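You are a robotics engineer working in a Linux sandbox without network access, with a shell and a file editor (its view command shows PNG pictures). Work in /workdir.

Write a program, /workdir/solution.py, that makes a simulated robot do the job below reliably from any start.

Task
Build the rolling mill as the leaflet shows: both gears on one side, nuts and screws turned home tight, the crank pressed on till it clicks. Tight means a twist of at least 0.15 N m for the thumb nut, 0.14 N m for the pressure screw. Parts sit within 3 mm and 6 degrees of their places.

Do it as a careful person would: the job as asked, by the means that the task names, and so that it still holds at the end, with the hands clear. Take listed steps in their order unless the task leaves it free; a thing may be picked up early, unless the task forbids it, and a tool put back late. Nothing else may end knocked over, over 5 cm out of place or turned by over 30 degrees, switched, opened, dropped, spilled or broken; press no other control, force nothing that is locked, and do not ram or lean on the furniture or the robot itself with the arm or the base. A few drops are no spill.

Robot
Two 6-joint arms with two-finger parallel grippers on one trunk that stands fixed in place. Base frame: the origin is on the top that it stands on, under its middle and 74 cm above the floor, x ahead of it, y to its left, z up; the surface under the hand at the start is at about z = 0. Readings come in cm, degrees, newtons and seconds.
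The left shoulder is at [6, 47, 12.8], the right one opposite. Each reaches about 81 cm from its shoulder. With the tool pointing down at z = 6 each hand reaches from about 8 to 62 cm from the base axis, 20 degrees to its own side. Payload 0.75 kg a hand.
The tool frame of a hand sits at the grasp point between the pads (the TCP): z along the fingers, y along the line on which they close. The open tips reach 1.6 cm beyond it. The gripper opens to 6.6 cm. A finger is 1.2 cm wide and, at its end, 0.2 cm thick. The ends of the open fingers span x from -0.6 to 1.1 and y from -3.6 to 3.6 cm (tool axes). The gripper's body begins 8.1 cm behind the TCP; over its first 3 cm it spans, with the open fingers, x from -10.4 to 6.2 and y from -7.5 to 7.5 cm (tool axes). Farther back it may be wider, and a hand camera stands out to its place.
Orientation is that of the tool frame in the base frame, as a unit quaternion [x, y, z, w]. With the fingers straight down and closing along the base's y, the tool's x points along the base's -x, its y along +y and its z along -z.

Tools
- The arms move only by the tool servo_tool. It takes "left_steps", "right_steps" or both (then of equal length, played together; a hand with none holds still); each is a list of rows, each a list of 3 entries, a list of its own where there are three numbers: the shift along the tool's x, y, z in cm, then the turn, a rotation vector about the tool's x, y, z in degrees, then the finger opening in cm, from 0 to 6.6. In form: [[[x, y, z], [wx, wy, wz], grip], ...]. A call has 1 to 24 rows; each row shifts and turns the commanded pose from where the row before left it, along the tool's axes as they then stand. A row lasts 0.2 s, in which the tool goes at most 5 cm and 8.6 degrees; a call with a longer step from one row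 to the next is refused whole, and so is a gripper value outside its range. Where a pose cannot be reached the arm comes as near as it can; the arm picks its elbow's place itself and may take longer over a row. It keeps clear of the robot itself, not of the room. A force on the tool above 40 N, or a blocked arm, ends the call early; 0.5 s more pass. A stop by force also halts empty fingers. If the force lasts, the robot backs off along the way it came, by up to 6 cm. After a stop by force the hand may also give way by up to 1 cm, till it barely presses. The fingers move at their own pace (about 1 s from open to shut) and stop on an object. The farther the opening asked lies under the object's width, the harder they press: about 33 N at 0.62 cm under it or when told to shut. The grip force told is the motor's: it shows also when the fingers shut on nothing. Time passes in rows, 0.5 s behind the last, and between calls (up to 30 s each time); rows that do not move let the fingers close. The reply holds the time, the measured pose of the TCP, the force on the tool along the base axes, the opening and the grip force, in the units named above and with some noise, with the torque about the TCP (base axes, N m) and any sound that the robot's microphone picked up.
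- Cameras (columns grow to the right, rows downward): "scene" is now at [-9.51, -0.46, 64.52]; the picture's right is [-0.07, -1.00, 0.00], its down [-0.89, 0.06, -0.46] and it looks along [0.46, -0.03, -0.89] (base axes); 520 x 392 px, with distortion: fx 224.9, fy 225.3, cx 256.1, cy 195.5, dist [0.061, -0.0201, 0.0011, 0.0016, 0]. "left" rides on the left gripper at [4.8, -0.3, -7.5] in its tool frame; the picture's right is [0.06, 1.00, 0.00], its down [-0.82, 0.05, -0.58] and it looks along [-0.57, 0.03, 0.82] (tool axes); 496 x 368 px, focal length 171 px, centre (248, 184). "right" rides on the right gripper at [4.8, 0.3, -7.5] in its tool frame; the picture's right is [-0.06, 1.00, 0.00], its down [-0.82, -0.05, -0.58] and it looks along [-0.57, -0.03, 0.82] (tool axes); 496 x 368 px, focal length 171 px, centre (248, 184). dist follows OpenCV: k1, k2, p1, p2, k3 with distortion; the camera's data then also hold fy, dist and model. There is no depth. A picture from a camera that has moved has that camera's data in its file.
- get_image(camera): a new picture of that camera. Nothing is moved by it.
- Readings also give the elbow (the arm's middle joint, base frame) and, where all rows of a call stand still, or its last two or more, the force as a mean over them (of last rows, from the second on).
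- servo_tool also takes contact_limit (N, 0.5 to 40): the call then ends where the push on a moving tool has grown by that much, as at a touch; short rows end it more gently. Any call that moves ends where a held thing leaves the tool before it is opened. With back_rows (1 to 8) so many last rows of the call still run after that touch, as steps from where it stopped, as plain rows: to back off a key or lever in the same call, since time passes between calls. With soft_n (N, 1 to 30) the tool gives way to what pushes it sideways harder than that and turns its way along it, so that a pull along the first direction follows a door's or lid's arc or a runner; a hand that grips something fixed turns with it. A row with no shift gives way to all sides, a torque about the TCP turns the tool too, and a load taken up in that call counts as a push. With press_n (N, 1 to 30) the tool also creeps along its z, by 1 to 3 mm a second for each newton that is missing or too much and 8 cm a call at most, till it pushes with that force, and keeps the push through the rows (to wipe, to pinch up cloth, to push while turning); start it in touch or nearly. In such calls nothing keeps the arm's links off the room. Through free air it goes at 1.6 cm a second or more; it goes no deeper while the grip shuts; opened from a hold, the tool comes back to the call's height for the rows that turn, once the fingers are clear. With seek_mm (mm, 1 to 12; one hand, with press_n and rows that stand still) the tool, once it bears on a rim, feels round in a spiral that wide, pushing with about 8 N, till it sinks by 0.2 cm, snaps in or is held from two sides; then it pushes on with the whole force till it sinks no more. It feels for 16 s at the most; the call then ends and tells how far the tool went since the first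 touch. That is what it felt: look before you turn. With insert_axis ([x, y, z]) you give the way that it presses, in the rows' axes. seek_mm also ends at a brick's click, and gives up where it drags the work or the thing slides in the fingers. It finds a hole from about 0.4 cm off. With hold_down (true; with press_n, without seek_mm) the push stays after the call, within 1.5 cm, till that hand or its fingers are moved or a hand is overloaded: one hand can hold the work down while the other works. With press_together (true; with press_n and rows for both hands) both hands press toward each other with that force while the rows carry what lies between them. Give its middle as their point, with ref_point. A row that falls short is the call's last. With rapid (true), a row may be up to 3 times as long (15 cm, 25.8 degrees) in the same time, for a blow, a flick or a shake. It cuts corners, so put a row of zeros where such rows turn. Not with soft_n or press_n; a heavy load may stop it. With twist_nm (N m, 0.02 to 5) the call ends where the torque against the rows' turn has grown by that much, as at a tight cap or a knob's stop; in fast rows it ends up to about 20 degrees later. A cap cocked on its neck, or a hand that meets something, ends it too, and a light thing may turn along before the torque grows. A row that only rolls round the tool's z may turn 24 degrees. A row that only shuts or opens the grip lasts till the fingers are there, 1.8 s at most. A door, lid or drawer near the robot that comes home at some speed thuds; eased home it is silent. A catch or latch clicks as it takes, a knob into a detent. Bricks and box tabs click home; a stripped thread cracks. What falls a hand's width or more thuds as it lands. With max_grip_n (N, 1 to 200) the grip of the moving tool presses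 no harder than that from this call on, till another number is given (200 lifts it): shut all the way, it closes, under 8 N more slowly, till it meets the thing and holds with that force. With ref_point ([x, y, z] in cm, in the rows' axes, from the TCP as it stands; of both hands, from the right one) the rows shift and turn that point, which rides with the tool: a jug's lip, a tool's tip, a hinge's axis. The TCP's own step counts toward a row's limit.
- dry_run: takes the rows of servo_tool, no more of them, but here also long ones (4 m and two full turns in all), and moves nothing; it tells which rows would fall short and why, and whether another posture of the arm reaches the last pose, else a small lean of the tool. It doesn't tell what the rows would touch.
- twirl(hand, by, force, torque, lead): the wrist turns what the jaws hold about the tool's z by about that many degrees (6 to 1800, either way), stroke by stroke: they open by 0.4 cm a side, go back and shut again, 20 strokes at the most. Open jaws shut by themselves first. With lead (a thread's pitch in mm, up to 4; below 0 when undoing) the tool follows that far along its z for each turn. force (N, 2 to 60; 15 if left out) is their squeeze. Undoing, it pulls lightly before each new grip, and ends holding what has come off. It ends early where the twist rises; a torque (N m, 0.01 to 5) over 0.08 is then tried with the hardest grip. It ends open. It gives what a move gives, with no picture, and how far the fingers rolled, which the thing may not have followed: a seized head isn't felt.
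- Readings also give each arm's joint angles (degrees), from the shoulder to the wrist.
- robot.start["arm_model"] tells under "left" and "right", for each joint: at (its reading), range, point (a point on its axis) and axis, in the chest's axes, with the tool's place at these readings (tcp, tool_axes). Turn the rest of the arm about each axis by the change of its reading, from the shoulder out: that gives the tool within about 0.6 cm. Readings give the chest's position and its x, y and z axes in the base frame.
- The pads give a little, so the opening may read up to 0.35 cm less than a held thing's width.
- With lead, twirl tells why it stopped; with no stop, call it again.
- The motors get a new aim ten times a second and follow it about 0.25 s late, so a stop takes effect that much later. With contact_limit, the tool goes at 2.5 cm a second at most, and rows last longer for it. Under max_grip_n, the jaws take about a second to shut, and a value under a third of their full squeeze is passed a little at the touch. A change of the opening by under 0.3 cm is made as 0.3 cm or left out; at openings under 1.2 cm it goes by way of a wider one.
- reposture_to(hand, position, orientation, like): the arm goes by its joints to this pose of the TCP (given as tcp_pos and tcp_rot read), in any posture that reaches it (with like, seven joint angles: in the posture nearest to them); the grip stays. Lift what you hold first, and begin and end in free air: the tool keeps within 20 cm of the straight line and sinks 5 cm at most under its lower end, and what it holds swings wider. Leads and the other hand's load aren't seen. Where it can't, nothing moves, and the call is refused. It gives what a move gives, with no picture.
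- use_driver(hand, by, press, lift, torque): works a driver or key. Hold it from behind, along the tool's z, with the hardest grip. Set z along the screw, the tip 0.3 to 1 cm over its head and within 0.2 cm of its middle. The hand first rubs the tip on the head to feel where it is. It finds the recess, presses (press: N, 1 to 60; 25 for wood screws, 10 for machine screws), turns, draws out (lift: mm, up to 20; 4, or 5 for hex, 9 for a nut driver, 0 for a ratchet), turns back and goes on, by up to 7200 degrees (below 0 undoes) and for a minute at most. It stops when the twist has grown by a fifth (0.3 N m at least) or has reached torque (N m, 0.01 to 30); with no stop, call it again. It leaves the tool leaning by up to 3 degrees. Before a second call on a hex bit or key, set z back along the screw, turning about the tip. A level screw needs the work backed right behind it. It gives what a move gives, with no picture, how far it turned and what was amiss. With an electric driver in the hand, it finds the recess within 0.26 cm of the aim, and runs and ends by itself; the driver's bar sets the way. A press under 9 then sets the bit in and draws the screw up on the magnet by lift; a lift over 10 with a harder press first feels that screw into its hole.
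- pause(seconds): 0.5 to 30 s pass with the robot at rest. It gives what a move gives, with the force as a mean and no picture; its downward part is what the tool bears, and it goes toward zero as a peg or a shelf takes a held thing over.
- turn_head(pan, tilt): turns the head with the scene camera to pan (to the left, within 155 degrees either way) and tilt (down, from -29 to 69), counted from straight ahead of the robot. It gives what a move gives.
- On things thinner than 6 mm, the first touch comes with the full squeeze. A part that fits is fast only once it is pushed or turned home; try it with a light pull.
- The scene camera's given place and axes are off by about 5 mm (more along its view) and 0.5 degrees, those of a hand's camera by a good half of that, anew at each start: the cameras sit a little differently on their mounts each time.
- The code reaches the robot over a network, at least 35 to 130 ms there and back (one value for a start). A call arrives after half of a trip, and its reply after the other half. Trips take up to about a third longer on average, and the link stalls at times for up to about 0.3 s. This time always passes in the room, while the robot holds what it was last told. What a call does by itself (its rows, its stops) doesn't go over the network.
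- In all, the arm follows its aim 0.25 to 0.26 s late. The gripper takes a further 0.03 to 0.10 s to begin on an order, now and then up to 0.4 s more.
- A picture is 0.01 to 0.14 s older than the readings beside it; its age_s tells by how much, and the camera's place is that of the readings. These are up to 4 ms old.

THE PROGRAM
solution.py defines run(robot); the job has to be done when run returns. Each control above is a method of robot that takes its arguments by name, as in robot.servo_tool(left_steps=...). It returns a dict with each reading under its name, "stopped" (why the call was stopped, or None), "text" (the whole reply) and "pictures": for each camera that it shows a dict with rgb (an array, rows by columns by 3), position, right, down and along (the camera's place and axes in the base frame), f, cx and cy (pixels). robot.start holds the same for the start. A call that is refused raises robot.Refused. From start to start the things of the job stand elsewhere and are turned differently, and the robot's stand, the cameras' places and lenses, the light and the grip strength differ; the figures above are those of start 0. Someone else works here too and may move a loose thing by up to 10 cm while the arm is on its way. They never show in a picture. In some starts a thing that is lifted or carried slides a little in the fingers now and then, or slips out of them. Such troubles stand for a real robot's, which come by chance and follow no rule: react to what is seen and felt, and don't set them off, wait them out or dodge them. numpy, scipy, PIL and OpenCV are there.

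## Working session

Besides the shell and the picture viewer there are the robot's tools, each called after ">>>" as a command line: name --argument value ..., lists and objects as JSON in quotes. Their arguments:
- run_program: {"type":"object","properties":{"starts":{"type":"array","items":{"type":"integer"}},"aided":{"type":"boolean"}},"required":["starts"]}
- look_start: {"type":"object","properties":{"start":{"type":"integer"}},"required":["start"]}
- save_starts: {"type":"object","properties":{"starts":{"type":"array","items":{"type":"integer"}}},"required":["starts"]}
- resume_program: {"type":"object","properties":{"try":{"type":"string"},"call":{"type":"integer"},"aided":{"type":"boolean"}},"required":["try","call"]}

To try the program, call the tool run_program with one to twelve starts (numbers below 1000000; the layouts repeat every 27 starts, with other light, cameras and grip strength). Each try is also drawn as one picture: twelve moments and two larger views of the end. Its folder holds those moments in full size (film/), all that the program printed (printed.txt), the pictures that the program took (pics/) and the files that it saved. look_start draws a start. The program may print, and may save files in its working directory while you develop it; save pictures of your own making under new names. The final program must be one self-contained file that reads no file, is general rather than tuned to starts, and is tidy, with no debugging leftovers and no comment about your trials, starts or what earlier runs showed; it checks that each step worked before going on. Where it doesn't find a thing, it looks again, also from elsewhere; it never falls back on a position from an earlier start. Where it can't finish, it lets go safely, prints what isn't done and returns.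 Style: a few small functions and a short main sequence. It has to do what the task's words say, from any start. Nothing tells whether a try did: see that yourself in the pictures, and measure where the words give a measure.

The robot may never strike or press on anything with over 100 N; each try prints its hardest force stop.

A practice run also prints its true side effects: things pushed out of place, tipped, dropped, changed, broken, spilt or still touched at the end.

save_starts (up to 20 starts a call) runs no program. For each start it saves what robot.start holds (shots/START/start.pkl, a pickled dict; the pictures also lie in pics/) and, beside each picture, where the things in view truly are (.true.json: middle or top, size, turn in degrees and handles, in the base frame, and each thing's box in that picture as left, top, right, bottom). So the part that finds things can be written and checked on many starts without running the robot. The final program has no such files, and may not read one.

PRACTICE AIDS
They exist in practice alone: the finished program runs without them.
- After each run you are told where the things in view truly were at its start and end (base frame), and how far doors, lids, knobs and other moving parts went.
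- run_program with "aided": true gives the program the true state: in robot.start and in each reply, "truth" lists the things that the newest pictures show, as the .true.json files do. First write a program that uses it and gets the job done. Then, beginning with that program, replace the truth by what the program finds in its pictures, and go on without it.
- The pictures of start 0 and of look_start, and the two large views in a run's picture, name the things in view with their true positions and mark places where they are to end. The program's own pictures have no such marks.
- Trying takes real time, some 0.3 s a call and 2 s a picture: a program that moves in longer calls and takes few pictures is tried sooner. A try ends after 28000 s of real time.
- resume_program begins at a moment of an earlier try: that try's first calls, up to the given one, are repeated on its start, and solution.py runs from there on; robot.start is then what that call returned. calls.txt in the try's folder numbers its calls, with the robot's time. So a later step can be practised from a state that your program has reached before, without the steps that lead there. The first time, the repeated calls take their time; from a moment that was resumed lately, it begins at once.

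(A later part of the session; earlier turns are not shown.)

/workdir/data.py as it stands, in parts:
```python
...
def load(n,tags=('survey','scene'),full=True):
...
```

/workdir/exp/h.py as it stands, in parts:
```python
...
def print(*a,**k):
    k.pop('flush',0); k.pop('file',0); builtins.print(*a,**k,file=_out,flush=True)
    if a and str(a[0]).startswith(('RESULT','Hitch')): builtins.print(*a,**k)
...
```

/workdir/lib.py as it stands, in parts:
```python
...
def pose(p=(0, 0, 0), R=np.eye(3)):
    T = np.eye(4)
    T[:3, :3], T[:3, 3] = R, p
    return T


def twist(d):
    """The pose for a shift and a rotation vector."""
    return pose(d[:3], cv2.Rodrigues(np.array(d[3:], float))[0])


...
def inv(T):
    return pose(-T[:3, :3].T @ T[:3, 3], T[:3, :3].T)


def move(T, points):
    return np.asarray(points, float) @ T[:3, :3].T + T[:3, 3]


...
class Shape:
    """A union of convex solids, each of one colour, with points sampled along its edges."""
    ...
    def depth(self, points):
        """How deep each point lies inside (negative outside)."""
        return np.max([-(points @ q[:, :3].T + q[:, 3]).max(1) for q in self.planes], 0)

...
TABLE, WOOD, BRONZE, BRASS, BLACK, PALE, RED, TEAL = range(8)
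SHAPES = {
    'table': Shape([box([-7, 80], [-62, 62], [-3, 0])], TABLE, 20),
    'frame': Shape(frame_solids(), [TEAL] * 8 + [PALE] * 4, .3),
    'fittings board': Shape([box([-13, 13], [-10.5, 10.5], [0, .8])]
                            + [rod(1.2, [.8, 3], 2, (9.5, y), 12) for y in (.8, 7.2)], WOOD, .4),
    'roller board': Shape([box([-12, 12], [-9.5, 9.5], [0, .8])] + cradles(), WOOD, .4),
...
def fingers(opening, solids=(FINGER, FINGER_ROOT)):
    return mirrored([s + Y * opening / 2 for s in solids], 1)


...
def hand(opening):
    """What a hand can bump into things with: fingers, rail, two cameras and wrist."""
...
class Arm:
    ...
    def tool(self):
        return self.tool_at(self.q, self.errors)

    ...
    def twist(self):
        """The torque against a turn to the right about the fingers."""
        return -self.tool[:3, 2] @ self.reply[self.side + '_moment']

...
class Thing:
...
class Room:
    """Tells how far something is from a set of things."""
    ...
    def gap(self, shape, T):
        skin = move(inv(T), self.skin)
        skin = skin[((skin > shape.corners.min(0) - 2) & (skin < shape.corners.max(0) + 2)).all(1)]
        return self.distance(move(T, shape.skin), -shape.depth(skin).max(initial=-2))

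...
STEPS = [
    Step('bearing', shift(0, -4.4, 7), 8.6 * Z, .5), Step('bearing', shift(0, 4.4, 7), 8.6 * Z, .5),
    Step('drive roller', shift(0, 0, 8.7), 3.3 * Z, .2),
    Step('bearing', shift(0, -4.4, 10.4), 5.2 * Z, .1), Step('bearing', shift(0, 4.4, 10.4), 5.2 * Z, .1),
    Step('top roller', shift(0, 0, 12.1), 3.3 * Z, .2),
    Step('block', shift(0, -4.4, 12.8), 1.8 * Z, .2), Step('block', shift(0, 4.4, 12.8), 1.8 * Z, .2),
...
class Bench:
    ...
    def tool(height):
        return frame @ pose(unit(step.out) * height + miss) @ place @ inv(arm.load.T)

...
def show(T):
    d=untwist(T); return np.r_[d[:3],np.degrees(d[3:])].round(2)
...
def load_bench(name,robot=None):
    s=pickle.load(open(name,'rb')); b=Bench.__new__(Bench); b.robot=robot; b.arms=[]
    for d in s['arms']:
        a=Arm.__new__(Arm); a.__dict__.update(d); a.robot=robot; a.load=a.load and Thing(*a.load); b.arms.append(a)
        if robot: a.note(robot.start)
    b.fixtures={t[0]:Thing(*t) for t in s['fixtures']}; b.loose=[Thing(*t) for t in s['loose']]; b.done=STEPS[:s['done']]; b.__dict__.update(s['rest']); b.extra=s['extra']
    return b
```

```bash
cd /workdir; for s in 5 15 10 18; do echo "=== $s"; awk '/== checkpoint 13/{f=1} f' runs/038_start$s/log.txt | grep -v "press .* left" | cut -c1-170 | head -90; done
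```

```text
=== 5
== checkpoint 13 [1191 t2111 cpu317]
  examined [1199 t2133 cpu322] right crank [ 21.53 -29.27   1.98] up [ 0.  1. -0.] 0.62 3
  pick [1199 t2133 cpu324] right crank lean 30>45 cost 6.6 to [17.47 -4.24  8.65]
   closed [1205 t2146 cpu324] 0.74 lean 30 off [ 0.01  0.05 -0.08]
   load [1208 t2148 cpu324] moved [-0.01  0.07 -0.09 -0.29  0.02 -0.52] est [ 21.39 -29.37   6.06] tilt 89.5 TRUE [21.4, -29.3, 6.0] 90 0.0
   picked [1208 t2148 cpu324] 0.74 vs plan [-0.02  0.14 -0.09 -0.29  0.02 -0.46]
   load [1211 t2152 cpu325] moved [ 0.   -0.   -0.   -0.48 -0.06  0.14] est [ 20.55 -10.31   7.79] tilt 89.3 TRUE [20.6, -10.3, 7.7] 90 0.0
   sight [1211 t2152 cpu326] top [-0.11  0.    0.02 -0.01  0.07  0.46]
   aimed [1217 t2164 cpu326] [ 0.04  0.01 -0.01]
     push [1218 t2165 cpu326] [ 0.   -1.35  0.  ] [ 0.   -1.41  0.04] [-4.3, -5.6, -1.3]
     push [1219 t2166 cpu326] [ 0.  -0.7  0. ] [ 0.04 -0.82  0.02] [-3.8, -5.9, 0.1]
     push [1220 t2167 cpu326] [0. 0. 0.] [ 0.04 -0.2   0.04] [-5.8, -8.1, 0.2]
     press [1239 t2186 cpu326] right [  0.01  -6.53   8.7   88.9   12.64 -12.01] [-3.5, -10.8, 3.9] 0.74
     press [1240 t2187 cpu326] right [  0.01  -6.53   8.69  88.8   12.57 -11.9 ] [-5.9, -15.0, 1.7] 0.74
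     press [1241 t2187 cpu326] right [  0.    -6.53   8.69  88.57  12.71 -11.97] [-8.2, -18.5, 2.5] 0.74
     press [1242 t2188 cpu326] right [  0.    -6.52   8.68  88.57  12.71 -11.97] [-8.4, -19.7, 2.0] 0.74
     press [1243 t2189 cpu326] right [ -0.    -6.51   8.69  88.46  12.98 -12.02] [-8.0, -21.3, 1.8] 0.74
     press [1244 t2190 cpu327] right [  0.    -6.5    8.69  88.39  13.28 -11.94] [-8.1, -23.8, 4.2] 0.74
   ! [1245 t2190 cpu327] servo_tool None heard: snap
     press [1245 t2190 cpu327] right [  0.03  -6.41   8.69  88.31  13.38 -11.83] [-9.7, -26.0, 6.2] 0.74
     press [1246 t2191 cpu327] right [  0.03  -6.43   8.7   88.35  12.98 -12.  ] [2.4, -5.7, 4.3] 0.74
     press [1248 t2193 cpu327] right [ -0.04  -6.44   8.69  89.49  11.92 -12.23] [7.5, 11.1, -0.4] 0.74
   let go [1250 t2195 cpu327] [ -0.    -6.38   8.67  89.51  11.85 -12.18] [7.5, 11.1, -0.4]
     press [1252 t2198 cpu327] right [ 3.05 -8.14  8.85] [-4.4, -5.4, 0.0] 1.52
   TRUE [18.2, -8.0, 5.7] off 0.08 frame ([17.5, 2.0, 8.9], -90.0, 0)
== checkpoint 14 [1255 t2202 cpu327]
RESULT [1257 t2210 cpu327] be be dr be be to bl bl br nu nu sc sc cr 323 MB
=== 15
== checkpoint 13 [1089 t2083 cpu524]
  examined [1097 t2105 cpu530] right crank [ 21.58 -29.15   2.08] up [-0.  1. -0.] 0.68 3
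  pick [1097 t2105 cpu533] right crank lean 30>45 cost 6.4 to [17.56 -4.22  8.65]
   closed [1103 t2119 cpu533] 0.74 lean 30 off [-0.    0.02 -0.18]
   load [1106 t2121 cpu534] moved [ 0.02  0.02  0.05 -0.3   0.3  -0.47] est [ 21.65 -29.22   6.25] tilt 89.5 TRUE [21.5, -29.2, 6.1] 90 0.0
   picked [1106 t2121 cpu534] 0.74 vs plan [ 0.02  0.19  0.05 -0.3   0.3  -0.21]
   load [1109 t2125 cpu534] moved [ 0.01  0.02  0.01 -0.43 -0.01 -0.57] est [ 20.61 -10.24   7.85] tilt 89.7 TRUE [20.5, -10.3, 7.7] 91 0.0
   sight [1109 t2125 cpu535] top [0.09 0.07 0.   0.03 0.04 0.31]
   aimed [1115 t2137 cpu535] [-0.01 -0.03  0.03]
     push [1116 t2138 cpu535] [-0.   -1.35  0.  ] [-0.01 -1.37  0.06] [-3.7, -6.3, -1.1]
     push [1117 t2139 cpu535] [-0.  -0.7  0. ] [ 0.03 -0.75  0.04] [-3.1, -6.2, 0.7]
     push [1118 t2140 cpu535] [-0. -0.  0.] [ 0.01 -0.18  0.06] [-4.1, -8.3, 1.5]
     press [1131 t2155 cpu536] right [  0.1   -6.4    8.7   89.14  12.14 -11.94] [-3.2, -12.1, 1.9] 0.74
     press [1132 t2156 cpu536] right [  0.11  -6.42   8.7   88.94  12.35 -11.89] [-5.9, -15.3, 2.0] 0.74
     press [1133 t2157 cpu536] right [  0.12  -6.42   8.69  88.82  12.46 -11.95] [-6.0, -16.9, 3.7] 0.74
     press [1134 t2158 cpu536] right [  0.14  -6.4    8.68  88.65  12.79 -11.85] [-7.6, -20.7, 3.5] 0.74
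     press [1135 t2158 cpu536] right [  0.13  -6.4    8.67  88.6   12.99 -11.65] [-8.6, -22.0, 4.7] 0.74
     press [1136 t2159 cpu536] right [  0.13  -6.38   8.67  88.5   13.22 -11.66] [-8.3, -23.7, 4.7] 0.74
   ! [1137 t2160 cpu536] servo_tool None heard: snap
     press [1137 t2160 cpu536] right [  0.16  -6.29   8.69  88.39  13.24 -11.64] [-7.0, -25.0, 6.1] 0.74
     press [1138 t2161 cpu536] right [  0.14  -6.3    8.69  88.66  12.68 -11.73] [3.3, -1.2, 3.7] 0.74
     press [1140 t2162 cpu536] right [  0.09  -6.41   8.72  89.57  11.77 -11.92] [6.7, 9.8, 0.5] 0.74
   let go [1142 t2165 cpu536] [  0.03  -6.41   8.71  89.55  11.69 -11.93] [6.7, 9.8, 0.5]
     press [1144 t2167 cpu536] right [ 3.08 -7.84  8.9 ] [-5.0, -5.6, -0.1] 1.55
   TRUE [18.2, -8.0, 5.7] off 0.08 frame ([17.5, 2.0, 8.9], -90.0, 0)
== checkpoint 14 [1147 t2172 cpu536]
RESULT [1149 t2180 cpu536] be be dr be be to bl bl br nu (h) nu sc sc cr 331 MB
=== 10
== checkpoint 13 [1018 t1865 cpu281]
  examined [1026 t1888 cpu286] right crank [ 20.03 -30.79   2.01] up [ 0.  1. -0.] 0.69 3
  pick [1026 t1888 cpu292] right crank lean 30>45 cost 6.5 to [17.58 -3.87  8.65]
   closed [1032 t1905 cpu293] 0.74 lean 30 off [-0.13  0.04  0.01]
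   load [1035 t1907 cpu293] moved [-0.05  0.09 -0.05 -0.06 -0.38 -0.76] est [ 19.91 -30.84   6.06] tilt 89.9 TRUE [19.9, -31.2, 6.0] 90 -2.0
   picked [1035 t1907 cpu293] 0.74 vs plan [ 0.09  0.08 -0.05 -0.06 -0.38 -0.5 ]
   load [1038 t1912 cpu294] moved [-0.    0.07  0.01  0.43  0.27 -1.48] est [20.68 -9.78  7.92] tilt 90.4 TRUE [20.6, -10.2, 7.8] 90 0.0
   sight [1038 t1912 cpu295] top [0.05 0.47 0.   0.03 0.07 0.42]
   aimed [1043 t1922 cpu295] [0.02 0.08 0.04]
     push [1044 t1923 cpu295] [-0.   -1.35 -0.  ] [ 0.03 -1.45  0.03] [-6.3, -8.2, -1.2]
     push [1045 t1924 cpu295] [ 0.  -0.7 -0. ] [-0.04 -0.71  0.08] [-4.6, -6.7, -1.3]
     push [1046 t1925 cpu295] [ 0. -0. -0.] [-0.04 -0.3   0.06] [-7.0, -15.1, 0.7]
     press [1061 t1942 cpu295] right [  0.07  -6.45   8.67  88.56  12.85 -11.65] [-6.5, -15.7, 1.6] 0.74
     press [1062 t1943 cpu295] right [  0.07  -6.46   8.67  88.46  13.16 -11.74] [-8.8, -20.1, 1.6] 0.74
     press [1063 t1943 cpu295] right [  0.07  -6.46   8.67  88.46  13.16 -11.74] [-8.0, -19.8, 2.2] 0.74
     press [1064 t1944 cpu295] right [  0.07  -6.45   8.67  88.28  13.46 -11.59] [-8.2, -25.1, 3.3] 0.74
     press [1065 t1945 cpu295] right [  0.07  -6.45   8.66  88.19  13.69 -11.59] [-9.9, -27.5, 4.1] 0.74
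     press [1066 t1946 cpu295] right [  0.08  -6.45   8.67  88.1   13.88 -11.56] [-10.8, -30.8, 4.1] 0.74
     press [1067 t1946 cpu295] right [  0.08  -6.45   8.67  88.12  13.96 -11.47] [-11.8, -31.2, 5.4] 0.74
     press [1068 t1947 cpu295] right [  0.08  -6.47   8.67  87.94  14.3  -11.35] [-11.9, -36.0, 5.8] 0.7
   ! [1069 t1948 cpu295] servo_tool stopped in row 1 (right hand): the force on the tool passed its limit at 40 N (the readings are from after the stop); the commanded po
     press [1069 t1948 cpu295] right [  0.06  -6.55   8.68  87.48  14.57 -11.44] [-1.9, -3.6, 0.5] 0.74
     press [1070 t1949 cpu295] right [  0.09  -6.42   8.65  88.28  13.09 -11.4 ] [1.4, -10.8, 1.3] 0.74
     press [1072 t1951 cpu295] right [  0.06  -6.47   8.67  89.91  12.12 -11.1 ] [5.5, 7.0, -1.7] 0.74
     press [1075 t1955 cpu295] right [ -0.09  -9.08   8.75  90.1   12.08 -11.43] [4.6, 6.7, -2.5] 0.74
   TROUBLE in fit_crank [1075 t1955 cpu295] the crank does not click
Hitch: the crank does not click
== checkpoint trouble [1075 t1955 cpu295]
  set aside [1075 t1955 cpu295] right
   let go [1079 t1964 cpu296] [ 20.   -11.68   3.11  80.98 -61.87 -80.11] [0.9, 1.4, 0.0]
overview [1086 t1979 cpu298] frame [17.57  2.43  0.06] 0.72 fittings board [ 13.19 -24.4   -2.16] 0.63 roller board [12.39 26.15  1.73] 0.51 leaflet [44.94 10.64 14.77] 0
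survey [1107 t2013 cpu303] cra[ 33.9 -11.1   1.3]0.64
  examined [1114 t2036 cpu308] right crank [ 33.92 -11.12   1.34] up [-0.  1. -0.] 0.65 3
  pick [1114 t2036 cpu314] right crank lean 30>45 cost 6.5 to [17.58 -3.87  8.65]
   closed [1120 t2049 cpu314] 0.74 lean 30 off [-0.02  0.12 -0.02]
   load [1123 t2052 cpu314] moved [ 0.1   0.02 -0.03 -0.17  0.25 -0.84] est [ 33.92 -11.29   5.07] tilt 89.5 TRUE [33.9, -11.6, 4.9] 90 -90.0
   picked [1123 t2052 cpu314] 0.74 vs plan [ 0.22  0.02 -0.03 -0.17  0.25 -0.49]
   ! [1124 t2055 cpu315] servo_tool stopped in row 9 (right hand): the held thing left the tool; the commanded pose is now the measured one stops so far: 1, the hardest a
   TROUBLE in insert [1124 t2055 cpu315] the crank has slipped
   TROUBLE in fit_crank [1124 t2055 cpu315] the crank has slipped
Hitch: the crank has slipped
== checkpoint trouble [1124 t2055 cpu315]
overview [1126 t2058 cpu317] frame [17.57  2.43  0.06] 0.72 fittings board [ 13.19 -24.4   -2.16] 0.63 roller board [12.39 26.15  1.73] 0.51 leaflet [44.94 10.64 14.77] 0
survey [1147 t2093 cpu321] cra[23.7 -8.   1.9]0.62
  examined [1158 t2116 cpu326] right crank [23.77 -7.99  1.93] up [-0.22  0.97 -0.01] 0.66 3
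  pick [1158 t2116 cpu332] right crank lean 43>45 cost 7.1 to [17.58 -3.87  8.65]
   closed [1166 t2136 cpu333] 0.74 lean 43 off [0.05 0.2  0.03]
   load [1169 t2139 cpu333] moved [ 0.1   0.02 -0.04 -0.23  0.05 -0.66] est [23.8  -8.38  5.61] tilt 89.8 TRUE [23.7, -8.7, 5.5] 90 -52.0
   picked [1169 t2139 cpu333] 0.74 vs plan [ 0.23  0.03 -0.04 -0.23  0.05 -0.72]
   load [1174 t2147 cpu334] moved [ 0.02  0.05 -0.01  0.65 -0.12 -0.09] est [20.36 -9.97  7.86] tilt 90.7 TRUE [20.3, -10.3, 7.7] 90 0.0
   sight [1174 t2147 cpu335] top [0.08 0.44 0.01 0.05 0.05 0.13]
   aimed [1180 t2159 cpu335] [ 0.01 -0.03  0.01]
     push [1181 t2160 cpu335] [-0.   -1.35 -0.  ] [ 0.11 -1.41  0.03] [-4.1, -5.0, -1.2]
     push [1182 t2161 cpu335] [ 0.  -0.7 -0. ] [ 0.02 -0.83  0.06] [-4.0, -5.4, -1.6]
     push [1183 t2162 cpu335] [ 0.  0. -0.] [ 0.07 -0.23  0.04] [-6.9, -11.0, 0.5]
     press [1197 t2179 cpu335] right [  0.08  -6.44   8.67  89.11  12.54 -11.85] [-5.1, -12.7, 2.9] 0.74
     press [1198 t2180 cpu335] right [  0.08  -6.45   8.67  89.    12.56 -11.82] [-6.3, -16.3, 2.7] 0.74
     press [1199 t2180 cpu335] right [  0.08  -6.45   8.67  88.77  12.73 -11.88] [-8.0, -19.6, 3.0] 0.74
     press [1200 t2181 cpu335] right [  0.08  -6.46   8.66  88.69  12.83 -11.77] [-8.3, -23.5, 3.2] 0.74
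     press [1201 t2182 cpu335] right [  0.09  -6.46   8.65  88.58  12.86 -11.74] [-9.9, -26.3, 3.5] 0.74
     press [1202 t2183 cpu335] right [  0.09  -6.48   8.66  88.51  13.17 -11.65] [-10.7, -29.3, 5.5] 0.74
     press [1203 t2183 cpu335] right [  0.09  -6.49   8.66  88.42  13.36 -11.62] [-10.7, -32.8, 5.6] 0.7
     press [1204 t2184 cpu335] right [  0.1   -6.48   8.68  88.32  13.67 -11.7 ] [-12.3, -36.5, 6.3] 0.7
   ! [1205 t2185 cpu335] servo_tool stopped in row 1 (right hand): the force on the tool passed its limit at 40 N (the readings are from after the stop); the commanded po
     press [1205 t2185 cpu335] right [  0.09  -6.51   8.68  88.06  13.71 -11.81] [-1.2, -3.4, -0.5] 0.74
     press [1206 t2186 cpu335] right [  0.1   -6.5    8.64  88.19  13.11 -11.45] [0.2, -12.1, -0.5] 0.74
     press [1208 t2188 cpu335] right [  0.06  -6.52   8.73  89.88  11.73 -11.17] [4.6, 6.3, -2.6] 0.74
     press [1211 t2192 cpu335] right [  0.18  -9.17   8.84  90.04  11.69 -11.1 ] [5.3, 6.8, -2.5] 0.74
   TROUBLE in fit_crank [1211 t2192 cpu335] the crank does not click
Hitch: the crank does not click
== checkpoint trouble [1211 t2192 cpu335]
  set aside [1211 t2192 cpu335] right
   let go [1215 t2201 cpu336] [ 20.   -11.47   3.22  80.62 -62.23 -79.23] [2.2, 1.6, 1.9]
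overview [1222 t2216 cpu338] frame [17.57  2.43  0.06] 0.72 fittings board [ 13.19 -24.4   -2.16] 0.63 roller board [12.39 26.15  1.73] 0.51 leaflet [44.94 10.64 14.77] 0
survey [1243 t2250 cpu343] cra[ 33.9 -10.9   1.3]0.63
  examined [1250 t2273 cpu349] right crank [ 33.93 -10.92   1.34] up [-0.  1. -0.] 0.65 3
  pick [1250 t2273 cpu355] right crank lean 30>45 cost 6.5 to [17.58 -3.87  8.65]
   closed [1256 t2287 cpu355] 0.74 lean 30 off [ 0.08  0.17 -0.07]
   load [1259 t2289 cpu355] moved [ 0.1  -0.01 -0.04 -0.24 -0.24 -0.26] est [ 33.82 -11.1    5.05] tilt 89.4 TRUE [33.8, -11.5, 4.9] 90 -91.0
   picked [1259 t2289 cpu355] 0.74 vs plan [ 0.27  0.07 -0.04 -0.24 -0.23 -0.59]
   load [1264 t2296 cpu356] moved [ 0.01  0.04 -0.01  0.63 -0.09 -0.06] est [ 20.53 -10.03   7.82] tilt 90.3 TRUE [20.5, -10.4, 7.7] 90 0.0
   sight [1264 t2296 cpu357] top [0.1  0.48 0.01 0.06 0.04 0.27]
   aimed [1274 t2315 cpu357] [0.02 0.02 0.05]
     push [1275 t2316 cpu357] [-0.   -1.35 -0.  ] [ 0.05 -1.43  0.02] [-5.0, -8.8, -0.2]
     push [1276 t2317 cpu357] [-0.  -0.7 -0. ] [ 0.02 -0.75  0.05] [-4.0, -6.9, -2.2]
     push [1277 t2318 cpu357] [-0. -0. -0.] [ 0.02 -0.32  0.05] [-5.5, -13.1, -0.3]
     press [1291 t2334 cpu357] right [  0.08  -6.46   8.7   88.92  12.72 -11.79] [-8.1, -16.4, 2.0] 0.74
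     press [1292 t2335 cpu357] right [  0.08  -6.48   8.69  88.63  13.08 -11.65] [-9.0, -21.0, 2.5] 0.74
     press [1293 t2336 cpu357] right [  0.08  -6.48   8.69  88.51  13.18 -11.7 ] [-9.2, -23.8, 3.6] 0.74
     press [1294 t2337 cpu357] right [  0.08  -6.5    8.69  88.33  13.52 -11.59] [-12.1, -29.4, 4.9] 0.7
=== 18
== checkpoint 13 [1258 t2401 cpu501]
  examined [1266 t2423 cpu505] right crank [ 21.37 -29.37   2.11] up [ 0.  1. -0.] 0.7 3
  pick [1266 t2423 cpu509] right crank lean 20>55 cost 7.8 to [17.52 -4.4   8.65]
   closed [1274 t2444 cpu509] 0.72 lean 20 off [-0.04 -0.09 -0.02]
   load [1277 t2447 cpu509] moved [ 0.08  0.03 -0.02  0.17 -0.83 -0.07] est [ 21.39 -29.28   5.91] tilt 90.2 TRUE [21.5, -29.3, 5.8] 90 -1.0
   picked [1277 t2447 cpu509] 0.72 vs plan [ 0.12  0.05 -0.02  0.17 -0.83 -0.06]
   load [1282 t2452 cpu510] moved [0.02 0.04 0.02 0.8  0.26 0.27] est [ 19.87 -10.37   6.89] tilt 91.1 TRUE [19.8, -10.4, 6.7] 90 1.0
   TROUBLE in sight [1282 t2452 cpu511] the frame is not where it was
   TROUBLE in insert [1282 t2452 cpu511] the frame is not where it was
   TROUBLE in fit_crank [1282 t2452 cpu511] the frame is not where it was
Hitch: the frame is not where it was
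== checkpoint trouble [1282 t2452 cpu511]
  set aside [1282 t2452 cpu511] right
   let go [1286 t2463 cpu512] [ 19.45 -17.57   5.08  97.13  -8.42 -61.1 ] [2.4, 0.0, 0.9]
overview [1291 t2471 cpu514] frame [17.53  1.9  -0.1 ] 0.73 fittings board [ 14.4  -22.98  -0.13] 0.67 roller board [15.09 25.89 25.95] 0.54 leaflet [ 46.98   6.4  -15.13
survey [1314 t2509 cpu517] cra[ 34.6 -18.7   1.4]0.67
  examined [1325 t2531 cpu519] right crank [ 34.58 -18.68   1.4 ] up [ 0.  1. -0.] 0.66 3
  pick [1325 t2531 cpu524] right crank lean 40>50 cost 7.6 to [17.52 -4.4   8.65]
   closed [1336 t2556 cpu525] 0.72 lean 40 off [ 0.05 -0.01 -0.02]
   load [1339 t2559 cpu525] moved [ 0.12 -0.03  0.04  0.06 -0.02 -0.14] est [ 34.5  -18.64   4.83] tilt 89.6 TRUE [34.5, -18.6, 4.7] 89 -45.0
   picked [1339 t2559 cpu525] 0.72 vs plan [ 0.08  0.01  0.04  0.06 -0.02 -0.36]
   load [1346 t2568 cpu526] moved [ 0.03  0.03 -0.    0.03  0.06 -0.01] est [ 20.36 -10.21   8.28] tilt 90.1 TRUE [20.4, -10.2, 8.1] 90 0.0
   sight [1346 t2568 cpu527] top [-0.05  0.13 -0.01  0.03  0.17 -0.68]
   aimed [1352 t2580 cpu527] [-0.03 -0.01  0.05]
     push [1353 t2581 cpu527] [ 0.   -1.35  0.  ] [-0.01 -1.68  0.06] [-2.4, -9.0, 1.7]
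     push [1354 t2582 cpu527] [ 0.  -0.7 -0. ] [ 0.05 -1.64  0.01] [-7.2, -23.2, 1.7]
     push [1355 t2583 cpu527] [ 0.  -2.4  0. ] [ 0.01 -2.41 -0.33] [6.2, 6.9, -2.8]
   load [1357 t2584 cpu527] moved [ 0.02  0.05 -0.03  0.59  0.2  -0.37] est [20.27 -9.94  7.75] tilt 90.7 TRUE [20.3, -10.0, 7.6] 90 0.0
   sight [1357 t2584 cpu528] top [-0.04  0.12 -0.01  0.09  0.1  -0.5 ]
   aimed [1362 t2594 cpu528] [-0.05  0.11  0.  ]
     push [1363 t2595 cpu528] [ 0.   -1.35 -0.  ] [-0.02 -1.63  0.01] [-6.3, -13.5, 1.2]
     push [1364 t2596 cpu528] [ 0.  -0.7 -0. ] [ 0.04 -1.62 -0.06] [-8.1, -22.8, 3.8]
     push [1365 t2597 cpu528] [ 0.  -2.4  0. ] [ 0.11 -2.27 -0.26] [5.8, 7.0, -3.0]
   load [1367 t2598 cpu528] moved [ 0.03  0.02 -0.02  0.23 -0.23 -0.  ] est [ 20.58 -10.01   7.83] tilt 90.0 TRUE [20.5, -10.0, 7.7] 89 0.0
   sight [1367 t2598 cpu529] top [-0.09  0.09  0.04  0.1   0.05 -0.38]
   aimed [1371 t2606 cpu529] [-0.02 -0.01 -0.04]
     push [1372 t2607 cpu529] [ 0.11 -1.35  0.01] [ 0.22 -1.52 -0.04] [-3.6, -10.0, 0.5]
     push [1373 t2608 cpu529] [ 0.11 -0.7   0.01] [ 0.28 -0.81  0.08] [-3.4, -7.7, 0.1]
     push [1374 t2609 cpu529] [ 0.11 -0.    0.01] [ 0.37 -0.43  0.09] [-6.9, -14.7, -0.3]
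     press [1385 t2623 cpu529] right [ 0.21 -6.42  8.78 89.62  8.46 -8.23] [-5.2, -16.3, 1.2] 0.72
     press [1386 t2624 cpu529] right [ 0.22 -6.42  8.78 89.73  8.8  -8.06] [-7.2, -20.9, 3.9] 0.72
     press [1387 t2625 cpu529] right [ 0.21 -6.43  8.78 89.77  8.88 -7.98] [-9.2, -25.2, 4.7] 0.72
     press [1388 t2625 cpu529] right [ 0.21 -6.43  8.78 89.77  8.88 -7.98] [-7.2, -27.6, 5.3] 0.72
     press [1389 t2626 cpu529] right [ 0.21 -6.43  8.78 89.81  8.97 -7.89] [-8.1, -31.1, 7.1] 0.72
     press [1390 t2627 cpu529] right [ 0.22 -6.42  8.78 89.81  8.97 -7.9 ] [-8.1, -33.2, 7.8] 0.72
     press [1391 t2628 cpu529] right [ 0.22 -6.42  8.77 89.81  8.97 -7.9 ] [-8.9, -35.6, 8.7] 0.72
   ! [1392 t2629 cpu529] servo_tool stopped in row 1 (right hand): the force on the tool passed its limit at 40 N (the readings are from after the stop); the commanded po
     press [1392 t2629 cpu529] right [ 0.23 -6.43  8.78 89.72  9.2  -7.9 ] [0.6, 0.5, 0.2] 0.72
     press [1393 t2630 cpu529] right [ 0.22 -6.43  8.78 89.73  9.16 -7.86] [2.8, -12.7, 2.4] 0.72
     press [1395 t2632 cpu529] right [ 0.16 -6.5   8.83 90.    7.37 -7.87] [6.6, 9.8, -4.0] 0.72
     press [1398 t2635 cpu529] right [ 0.16 -8.87  9.   90.45  7.71 -7.63] [5.7, 7.9, -2.7] 0.72
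   TROUBLE in fit_crank [1398 t2635 cpu529] the crank does not click
Hitch: the crank does not click
== checkpoint trouble [1398 t2635 cpu529]
  set aside [1398 t2635 cpu529] right
   let go [1404 t2646 cpu530] [ 19.11 -17.16   2.76  89.39 -27.86 -42.46] [1.3, -0.4, 1.4]
overview [1410 t2660 cpu532] frame [17.53  1.9  -0.1 ] 0.73 fittings board [ 14.4  -22.98  -0.13] 0.67 roller board [15.09 25.89 25.95] 0.54 leaflet [ 46.98   6.4  -15.13
survey [1433 t2698 cpu535] cra[ 35.5 -19.5   1.3]0.67
  examined [1444 t2720 cpu537] right crank [ 35.48 -19.48   1.37] up [ 0.  1. -0.] 0.67 3
  pick [1444 t2720 cpu541] right crank lean 40>50 cost 7.6 to [17.52 -4.4   8.65]
   closed [1455 t2743 cpu541] 0.72 lean 40 off [-0.01 -0.06 -0.02]
   load [1458 t2746 cpu542] moved [ 0.13 -0.02  0.05  0.46  0.12 -0.28] est [ 35.45 -19.54   4.84] tilt 90.1 TRUE [35.5, -19.5, 4.7] 90 -45.0
   picked [1458 t2746 cpu542] 0.72 vs plan [ 0.09  0.    0.05  0.46  0.12 -0.43]
   load [1465 t2755 cpu542] moved [ 0.03  0.03 -0.02 -0.07 -0.13 -0.04] est [ 20.49 -10.22   8.1 ] tilt 90.0 TRUE [20.5, -10.2, 8.0] 90 0.0
   sight [1465 t2755 cpu544] top [-0.07  0.09  0.05  0.1   0.03 -0.26]
   aimed [1471 t2767 cpu544] [ 0.01  0.02 -0.  ]
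     push [1472 t2768 cpu544] [ 0.   -1.35 -0.  ] [ 0.16 -1.48  0.02] [-4.9, -8.4, -0.2]
     push [1473 t2769 cpu544] [ 0.  -0.7 -0. ] [ 0.2  -0.62  0.05] [-4.9, -6.5, -0.9]
     push [1474 t2770 cpu544] [-0.  0.  0.] [ 0.28 -0.43  0.06] [-7.2, -14.2, 0.6]
     press [1485 t2784 cpu544] right [ 0.16 -6.41  8.75 89.8   8.67 -8.01] [-6.7, -19.0, 1.1] 0.72
     press [1486 t2784 cpu544] right [ 0.17 -6.42  8.75 89.71  8.98 -8.09] [-7.9, -22.8, 3.8] 0.72
     press [1487 t2785 cpu544] right [ 0.17 -6.41  8.75 89.71  8.98 -8.09] [-0.8, -19.1, 8.6] 0.72
     press [1488 t2786 cpu544] right [ 0.16 -6.42  8.75 89.64  9.1  -7.98] [-2.9, -20.5, 8.6] 0.72
     press [1489 t2787 cpu544] right [ 0.16 -6.42  8.75 89.64  9.1  -7.98] [-6.3, -28.2, 6.5] 0.72
     press [1490 t2788 cpu544] right [ 0.16 -6.42  8.75 89.64  9.1  -7.98] [-5.1, -28.7, 7.5] 0.72
     press [1491 t2788 cpu544] right [ 0.16 -6.42  8.74 89.64  9.1  -7.98] [-3.2, -29.0, 8.6] 0.72
     press [1492 t2789 cpu544] right [ 0.17 -6.4   8.74 89.76  8.95 -7.89] [-4.3, -32.9, 9.1] 0.72
     press [1493 t2790 cpu544] right [ 0.17 -6.4   8.74 89.76  8.95 -7.89] [-7.2, -37.3, 8.5] 0.72
     press [1494 t2791 cpu544] right [ 0.18 -6.41  8.74 89.65  8.98 -7.86] [3.8, -10.4, 4.6] 0.72
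     press [1496 t2793 cpu544] right [ 0.15 -6.4   8.74 89.83  8.15 -8.45] [7.3, 6.5, 1.4] 0.72
     press [1499 t2797 cpu544] right [ 0.01 -8.86  8.35 89.82  8.16 -8.35] [6.4, 6.5, -3.5] 0.72
   TROUBLE in fit_crank [1499 t2797 cpu544] the crank does not click
Hitch: the crank does not click
== checkpoint trouble [1499 t2797 cpu544]
  set aside [1499 t2797 cpu544] right
   let go [1505 t2808 cpu545] [ 19.33 -17.56   2.66  88.75 -27.72 -42.65] [1.2, 0.3, 1.1]
overview [1511 t2822 cpu547] frame [17.53  1.9  -0.1 ] 0.73 fittings board [ 14.4  -22.98  -0.13] 0.67 roller board [15.09 25.89 25.95] 0.54 leaflet [ 46.98   6.4  -15.13
survey [1534 t2860 cpu551] cra[ 35.9 -19.9   1.3]0.68
  examined [1545 t2884 cpu554] right crank [ 35.88 -19.88   1.36] up [-0.  1. -0.] 0.67 3
  pick [1545 t2884 cpu559] right crank lean 40>50 cost 7.6 to [17.52 -4.4   8.65]
```

```bash
cd /workdir; grep -n "crank" old/src_036/*.py | cut -c1-220; sed -n '/def set_fingertips/,$p' old/src_036/i_fasten.py; cat exp/e18.py t36.py
```

```text
old/src_036/b_models.py:55:    'crank': Shape([rod(1.17, [0, 2.05]), box([1, 6.75], [-.73, .73], [1.13, 1.84]),
old/src_036/e_find.py:20:    'crank': Look([RED], .9, (6, 0, 4.6), [Y, -Y], [pose()]),
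old/src_036/f_plan.py:42:    'crank': [((2.3, 0, 1.485), Z, .71), ((6, 0, 3.5), X, 2.34)],
old/src_036/g_bench.py:15:    Step('crank', shift(0, -6.2, 8.65) @ turn(x=90) @ turn(z=-90), -1.5 * Y, .3),
old/src_036/h_skills.py:5:HANGING = [turn(z=a) for a in range(-45, 46, 5)]  # a crank that is let go higher up swings itself off the shaft
old/src_036/h_skills.py:45:    sway = .03 if load.kind in ('screw', 'crank') else 1e-4
old/src_036/h_skills.py:103:                way * (norm(step.out) - step.rest + 2), bench.room(), alike=step.kind == 'crank' and HANGING)
old/src_036/h_skills.py:123:    frame = Thing('bridged frame' if step.kind in ('nut', 'screw', 'crank') else 'frame', bench.frame.T)
old/src_036/i_fasten.py:11:    sway, tries = (.2, 40) if step.kind == 'crank' else (1e-4, 1)
old/src_036/i_fasten.py:25:    return clearness > .25 and height < (1.4 if step.kind == 'crank' else step.rest + .35)
old/src_036/i_fasten.py:93:    """The right hand presses on the crank's hub while the left hand backs the gear at the shaft's other end."""
old/src_036/i_fasten.py:111:        raise Trouble('the crank does not click')
old/src_036/y_main.py:5:FASTENINGS = {'nut': screw_home, 'screw': screw_home, 'crank': press_home}
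def set_fingertips(bench, arm, point, way):
    """Brings the shut fingertips up to a point, leaning so as to push along `way`. Gives that pose."""
    poses = [axes(point - .45 * way, slope * way - Z, side * np.cross(way, Z)) @ pose(-TIP)
             for slope in (.7, 1, .5) for side in (1, -1)]
    room = bench.room(arm)
    tool = max(poses, key=lambda T: min(1.5, room.arm_gap(arm, arm.joints_for(pose(-2 * way) @ T), 0)))
    arm.grip = 0
    bench.travel(arm, pose(-3 * way) @ tool)
    arm.go(pose(-1.5 * way) @ tool, step=.7)
    arm.go(pose(-.6 * way) @ tool, step=.4)
    return tool


def press_home(bench, step):
    """The right hand presses on the crank's hub while the left hand backs the gear at the shaft's other end."""
    (left, right), frame = bench.arms, bench.frame.T
    ways = {left: -frame[:3, 1], right: frame[:3, 1]}
    tools = {arm: set_fingertips(bench, arm, move(frame, (0, y, 8.65)), ways[arm]) for arm, y in ((left, 7.3), (right, -8.7))}
    leads = {arm: -.6 * ways[arm] for arm in ways}
    for _ in range(70):
        arm = left if left.offset(tools[left]) @ ways[left] < 0 else right
        astray = np.cross(ways[arm], np.cross(arm.offset(tools[arm]), ways[arm]))
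        leads[arm] += .15 * ways[arm] - np.clip(.5 * astray, -.15, .15)
        stopped = not arm.go(pose(leads[arm]) @ tools[arm], learn=0)
        left.note(arm.reply)
        clicked = any(sound in arm.reply['text'] for sound in ('snap', 'click'))
        if clicked or stopped or ways[right] @ right.reply['right_force'] < -37:
            break
    for share, back in ((.5, 0), (0, .6), (0, 3)):
        for arm in (right, left):
            arm.go(pose(share * leads[arm] - back * ways[arm]) @ tools[arm], step=.7, learn=0)
    if not clicked:
        raise Trouble('the crank does not click')
def run(robot):
    STATE['watch']=1
    full(robot,resume='036_start7/c968.pkl')
from t25 import *
for n in (14,13,6,18,4,11,22):
    b=bench_for(n); b.done=STEPS[:13]; b.loose=b.parts('crank'); goal=goal_site(b,STEPS[13]); R=b.arms[1]
    print(n,show(b.fixtures['leaflet'].T))
    for k,g in enumerate(grips('crank')):
        for a in b.arms:
            h=goal.hold(a,k)
            if h.cost<99: tool=h.T@g.G; print('  ',a.side,g.G[:3,2],g.G[:3,0],'%.1f'%h.cost,'lean %.0f'%lean(tool),tool[:3,2])
```

View /workdir/runs/038_start10/film.png

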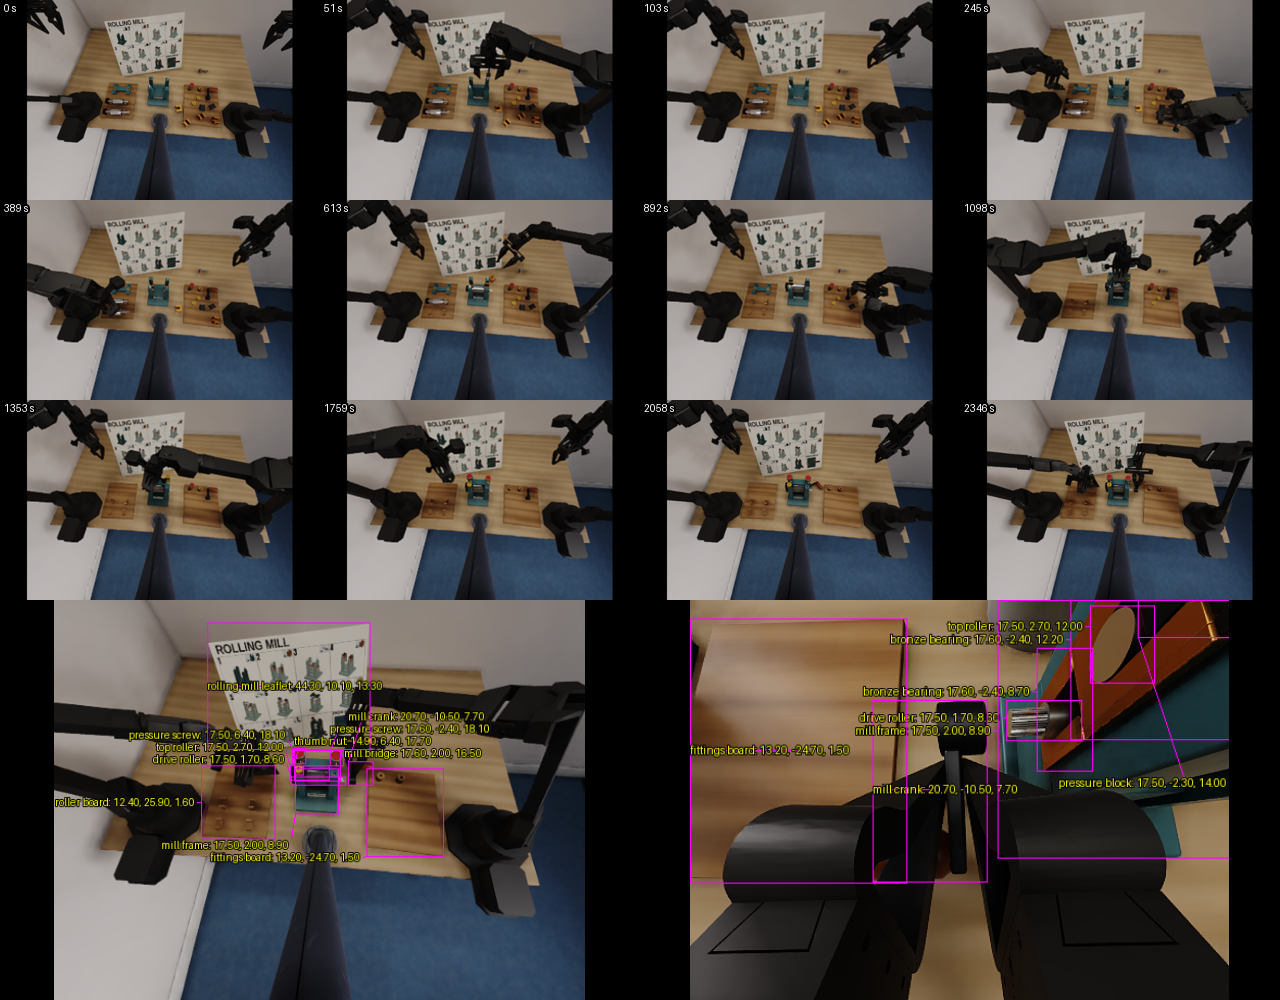

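```bash
cd /workdir; export OMP_NUM_THREADS=1 OPENBLAS_NUM_THREADS=1; cat > t40.py <<'E'
from lib import *
for run,c,last in (('038_start10',1075,[0.08,-6.45,8.67,88.1,13.88,-11.56]),('038_start8',1261,[0.05,-6.37,8.71,88.22,13.52,-11.37]),('038_start17',1133,[0.1,-6.4,8.66,88.11,13.79,-11.2]),('038_start18',1398,[0.22,-6.42,8.78,89.81,8.97,-7.9])):
    b=load_bench(f'runs/{run}/c{c}.pkl'); a=b.arms[1]
    T=twist(np.r_[last[:3],np.radians(last[3:])]); tool=T@inv(a.load.T)
    fr=Room([Thing('bridged frame',pose())]+[Thing(s.kind,s.place) for s in STEPS[:13]])
    H=hand(.7); P=move(tool,H.skin); d=-SHAPES['frame'].depth(P)
    print(run,'gap',fr.gap(H,tool),'nearest in tool',H.skin[d.argmin()],'frame',P[d.argmin()],'tool',show(tool),tool[:3,2],tool[:3,0])
    F=Shape(fingers(.72),BLACK,.1); print('   true fingers',fr.gap(F,tool))
E
python3 t40.py; python3 vw.py 038_start10 1036 1046 full
```

```text
038_start10 gap 0.051174025969028536 nearest in tool [ 1.67  2.41 -2.53] frame [ 3.64 -5.39 11.35] tool [   3.15   -7.89    8.43    1.54 -135.71    2.49] [-0.7  -0.04 -0.72] [-0.72 -0.01  0.7 ]
   true fingers 0.03696031301507752
038_start8 gap 0.07172470034126577 nearest in tool [ 1.63  2.32 -2.32] frame [ 3.65 -5.38 11.14] tool [   3.21   -7.77    8.4     1.62 -134.22    2.43] [-0.72 -0.04 -0.7 ] [-0.7  -0.01  0.72]
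   true fingers 0.059544499525792105
038_start17 gap -0.0004880883105919942 nearest in tool [ 1.63  2.32 -2.32] frame [ 3.59 -5.34 11.07] tool [   3.14   -7.7     8.3     1.14 -134.71    1.35] [-0.71 -0.02 -0.7 ] [-0.7  -0.01  0.71]
   true fingers -0.001136086458012997
038_start18 gap 0.09971009173528311 nearest in tool [-1.46 -2.32 -2.32] frame [ 3.62 -5.5  11.79] tool [  2.81  -7.86   9.21 162.22   0.68 -75.63] [-0.77 -0.02 -0.64] [ 0.64 -0.   -0.77]
   true fingers 0.08892540964711859
[1038]
```

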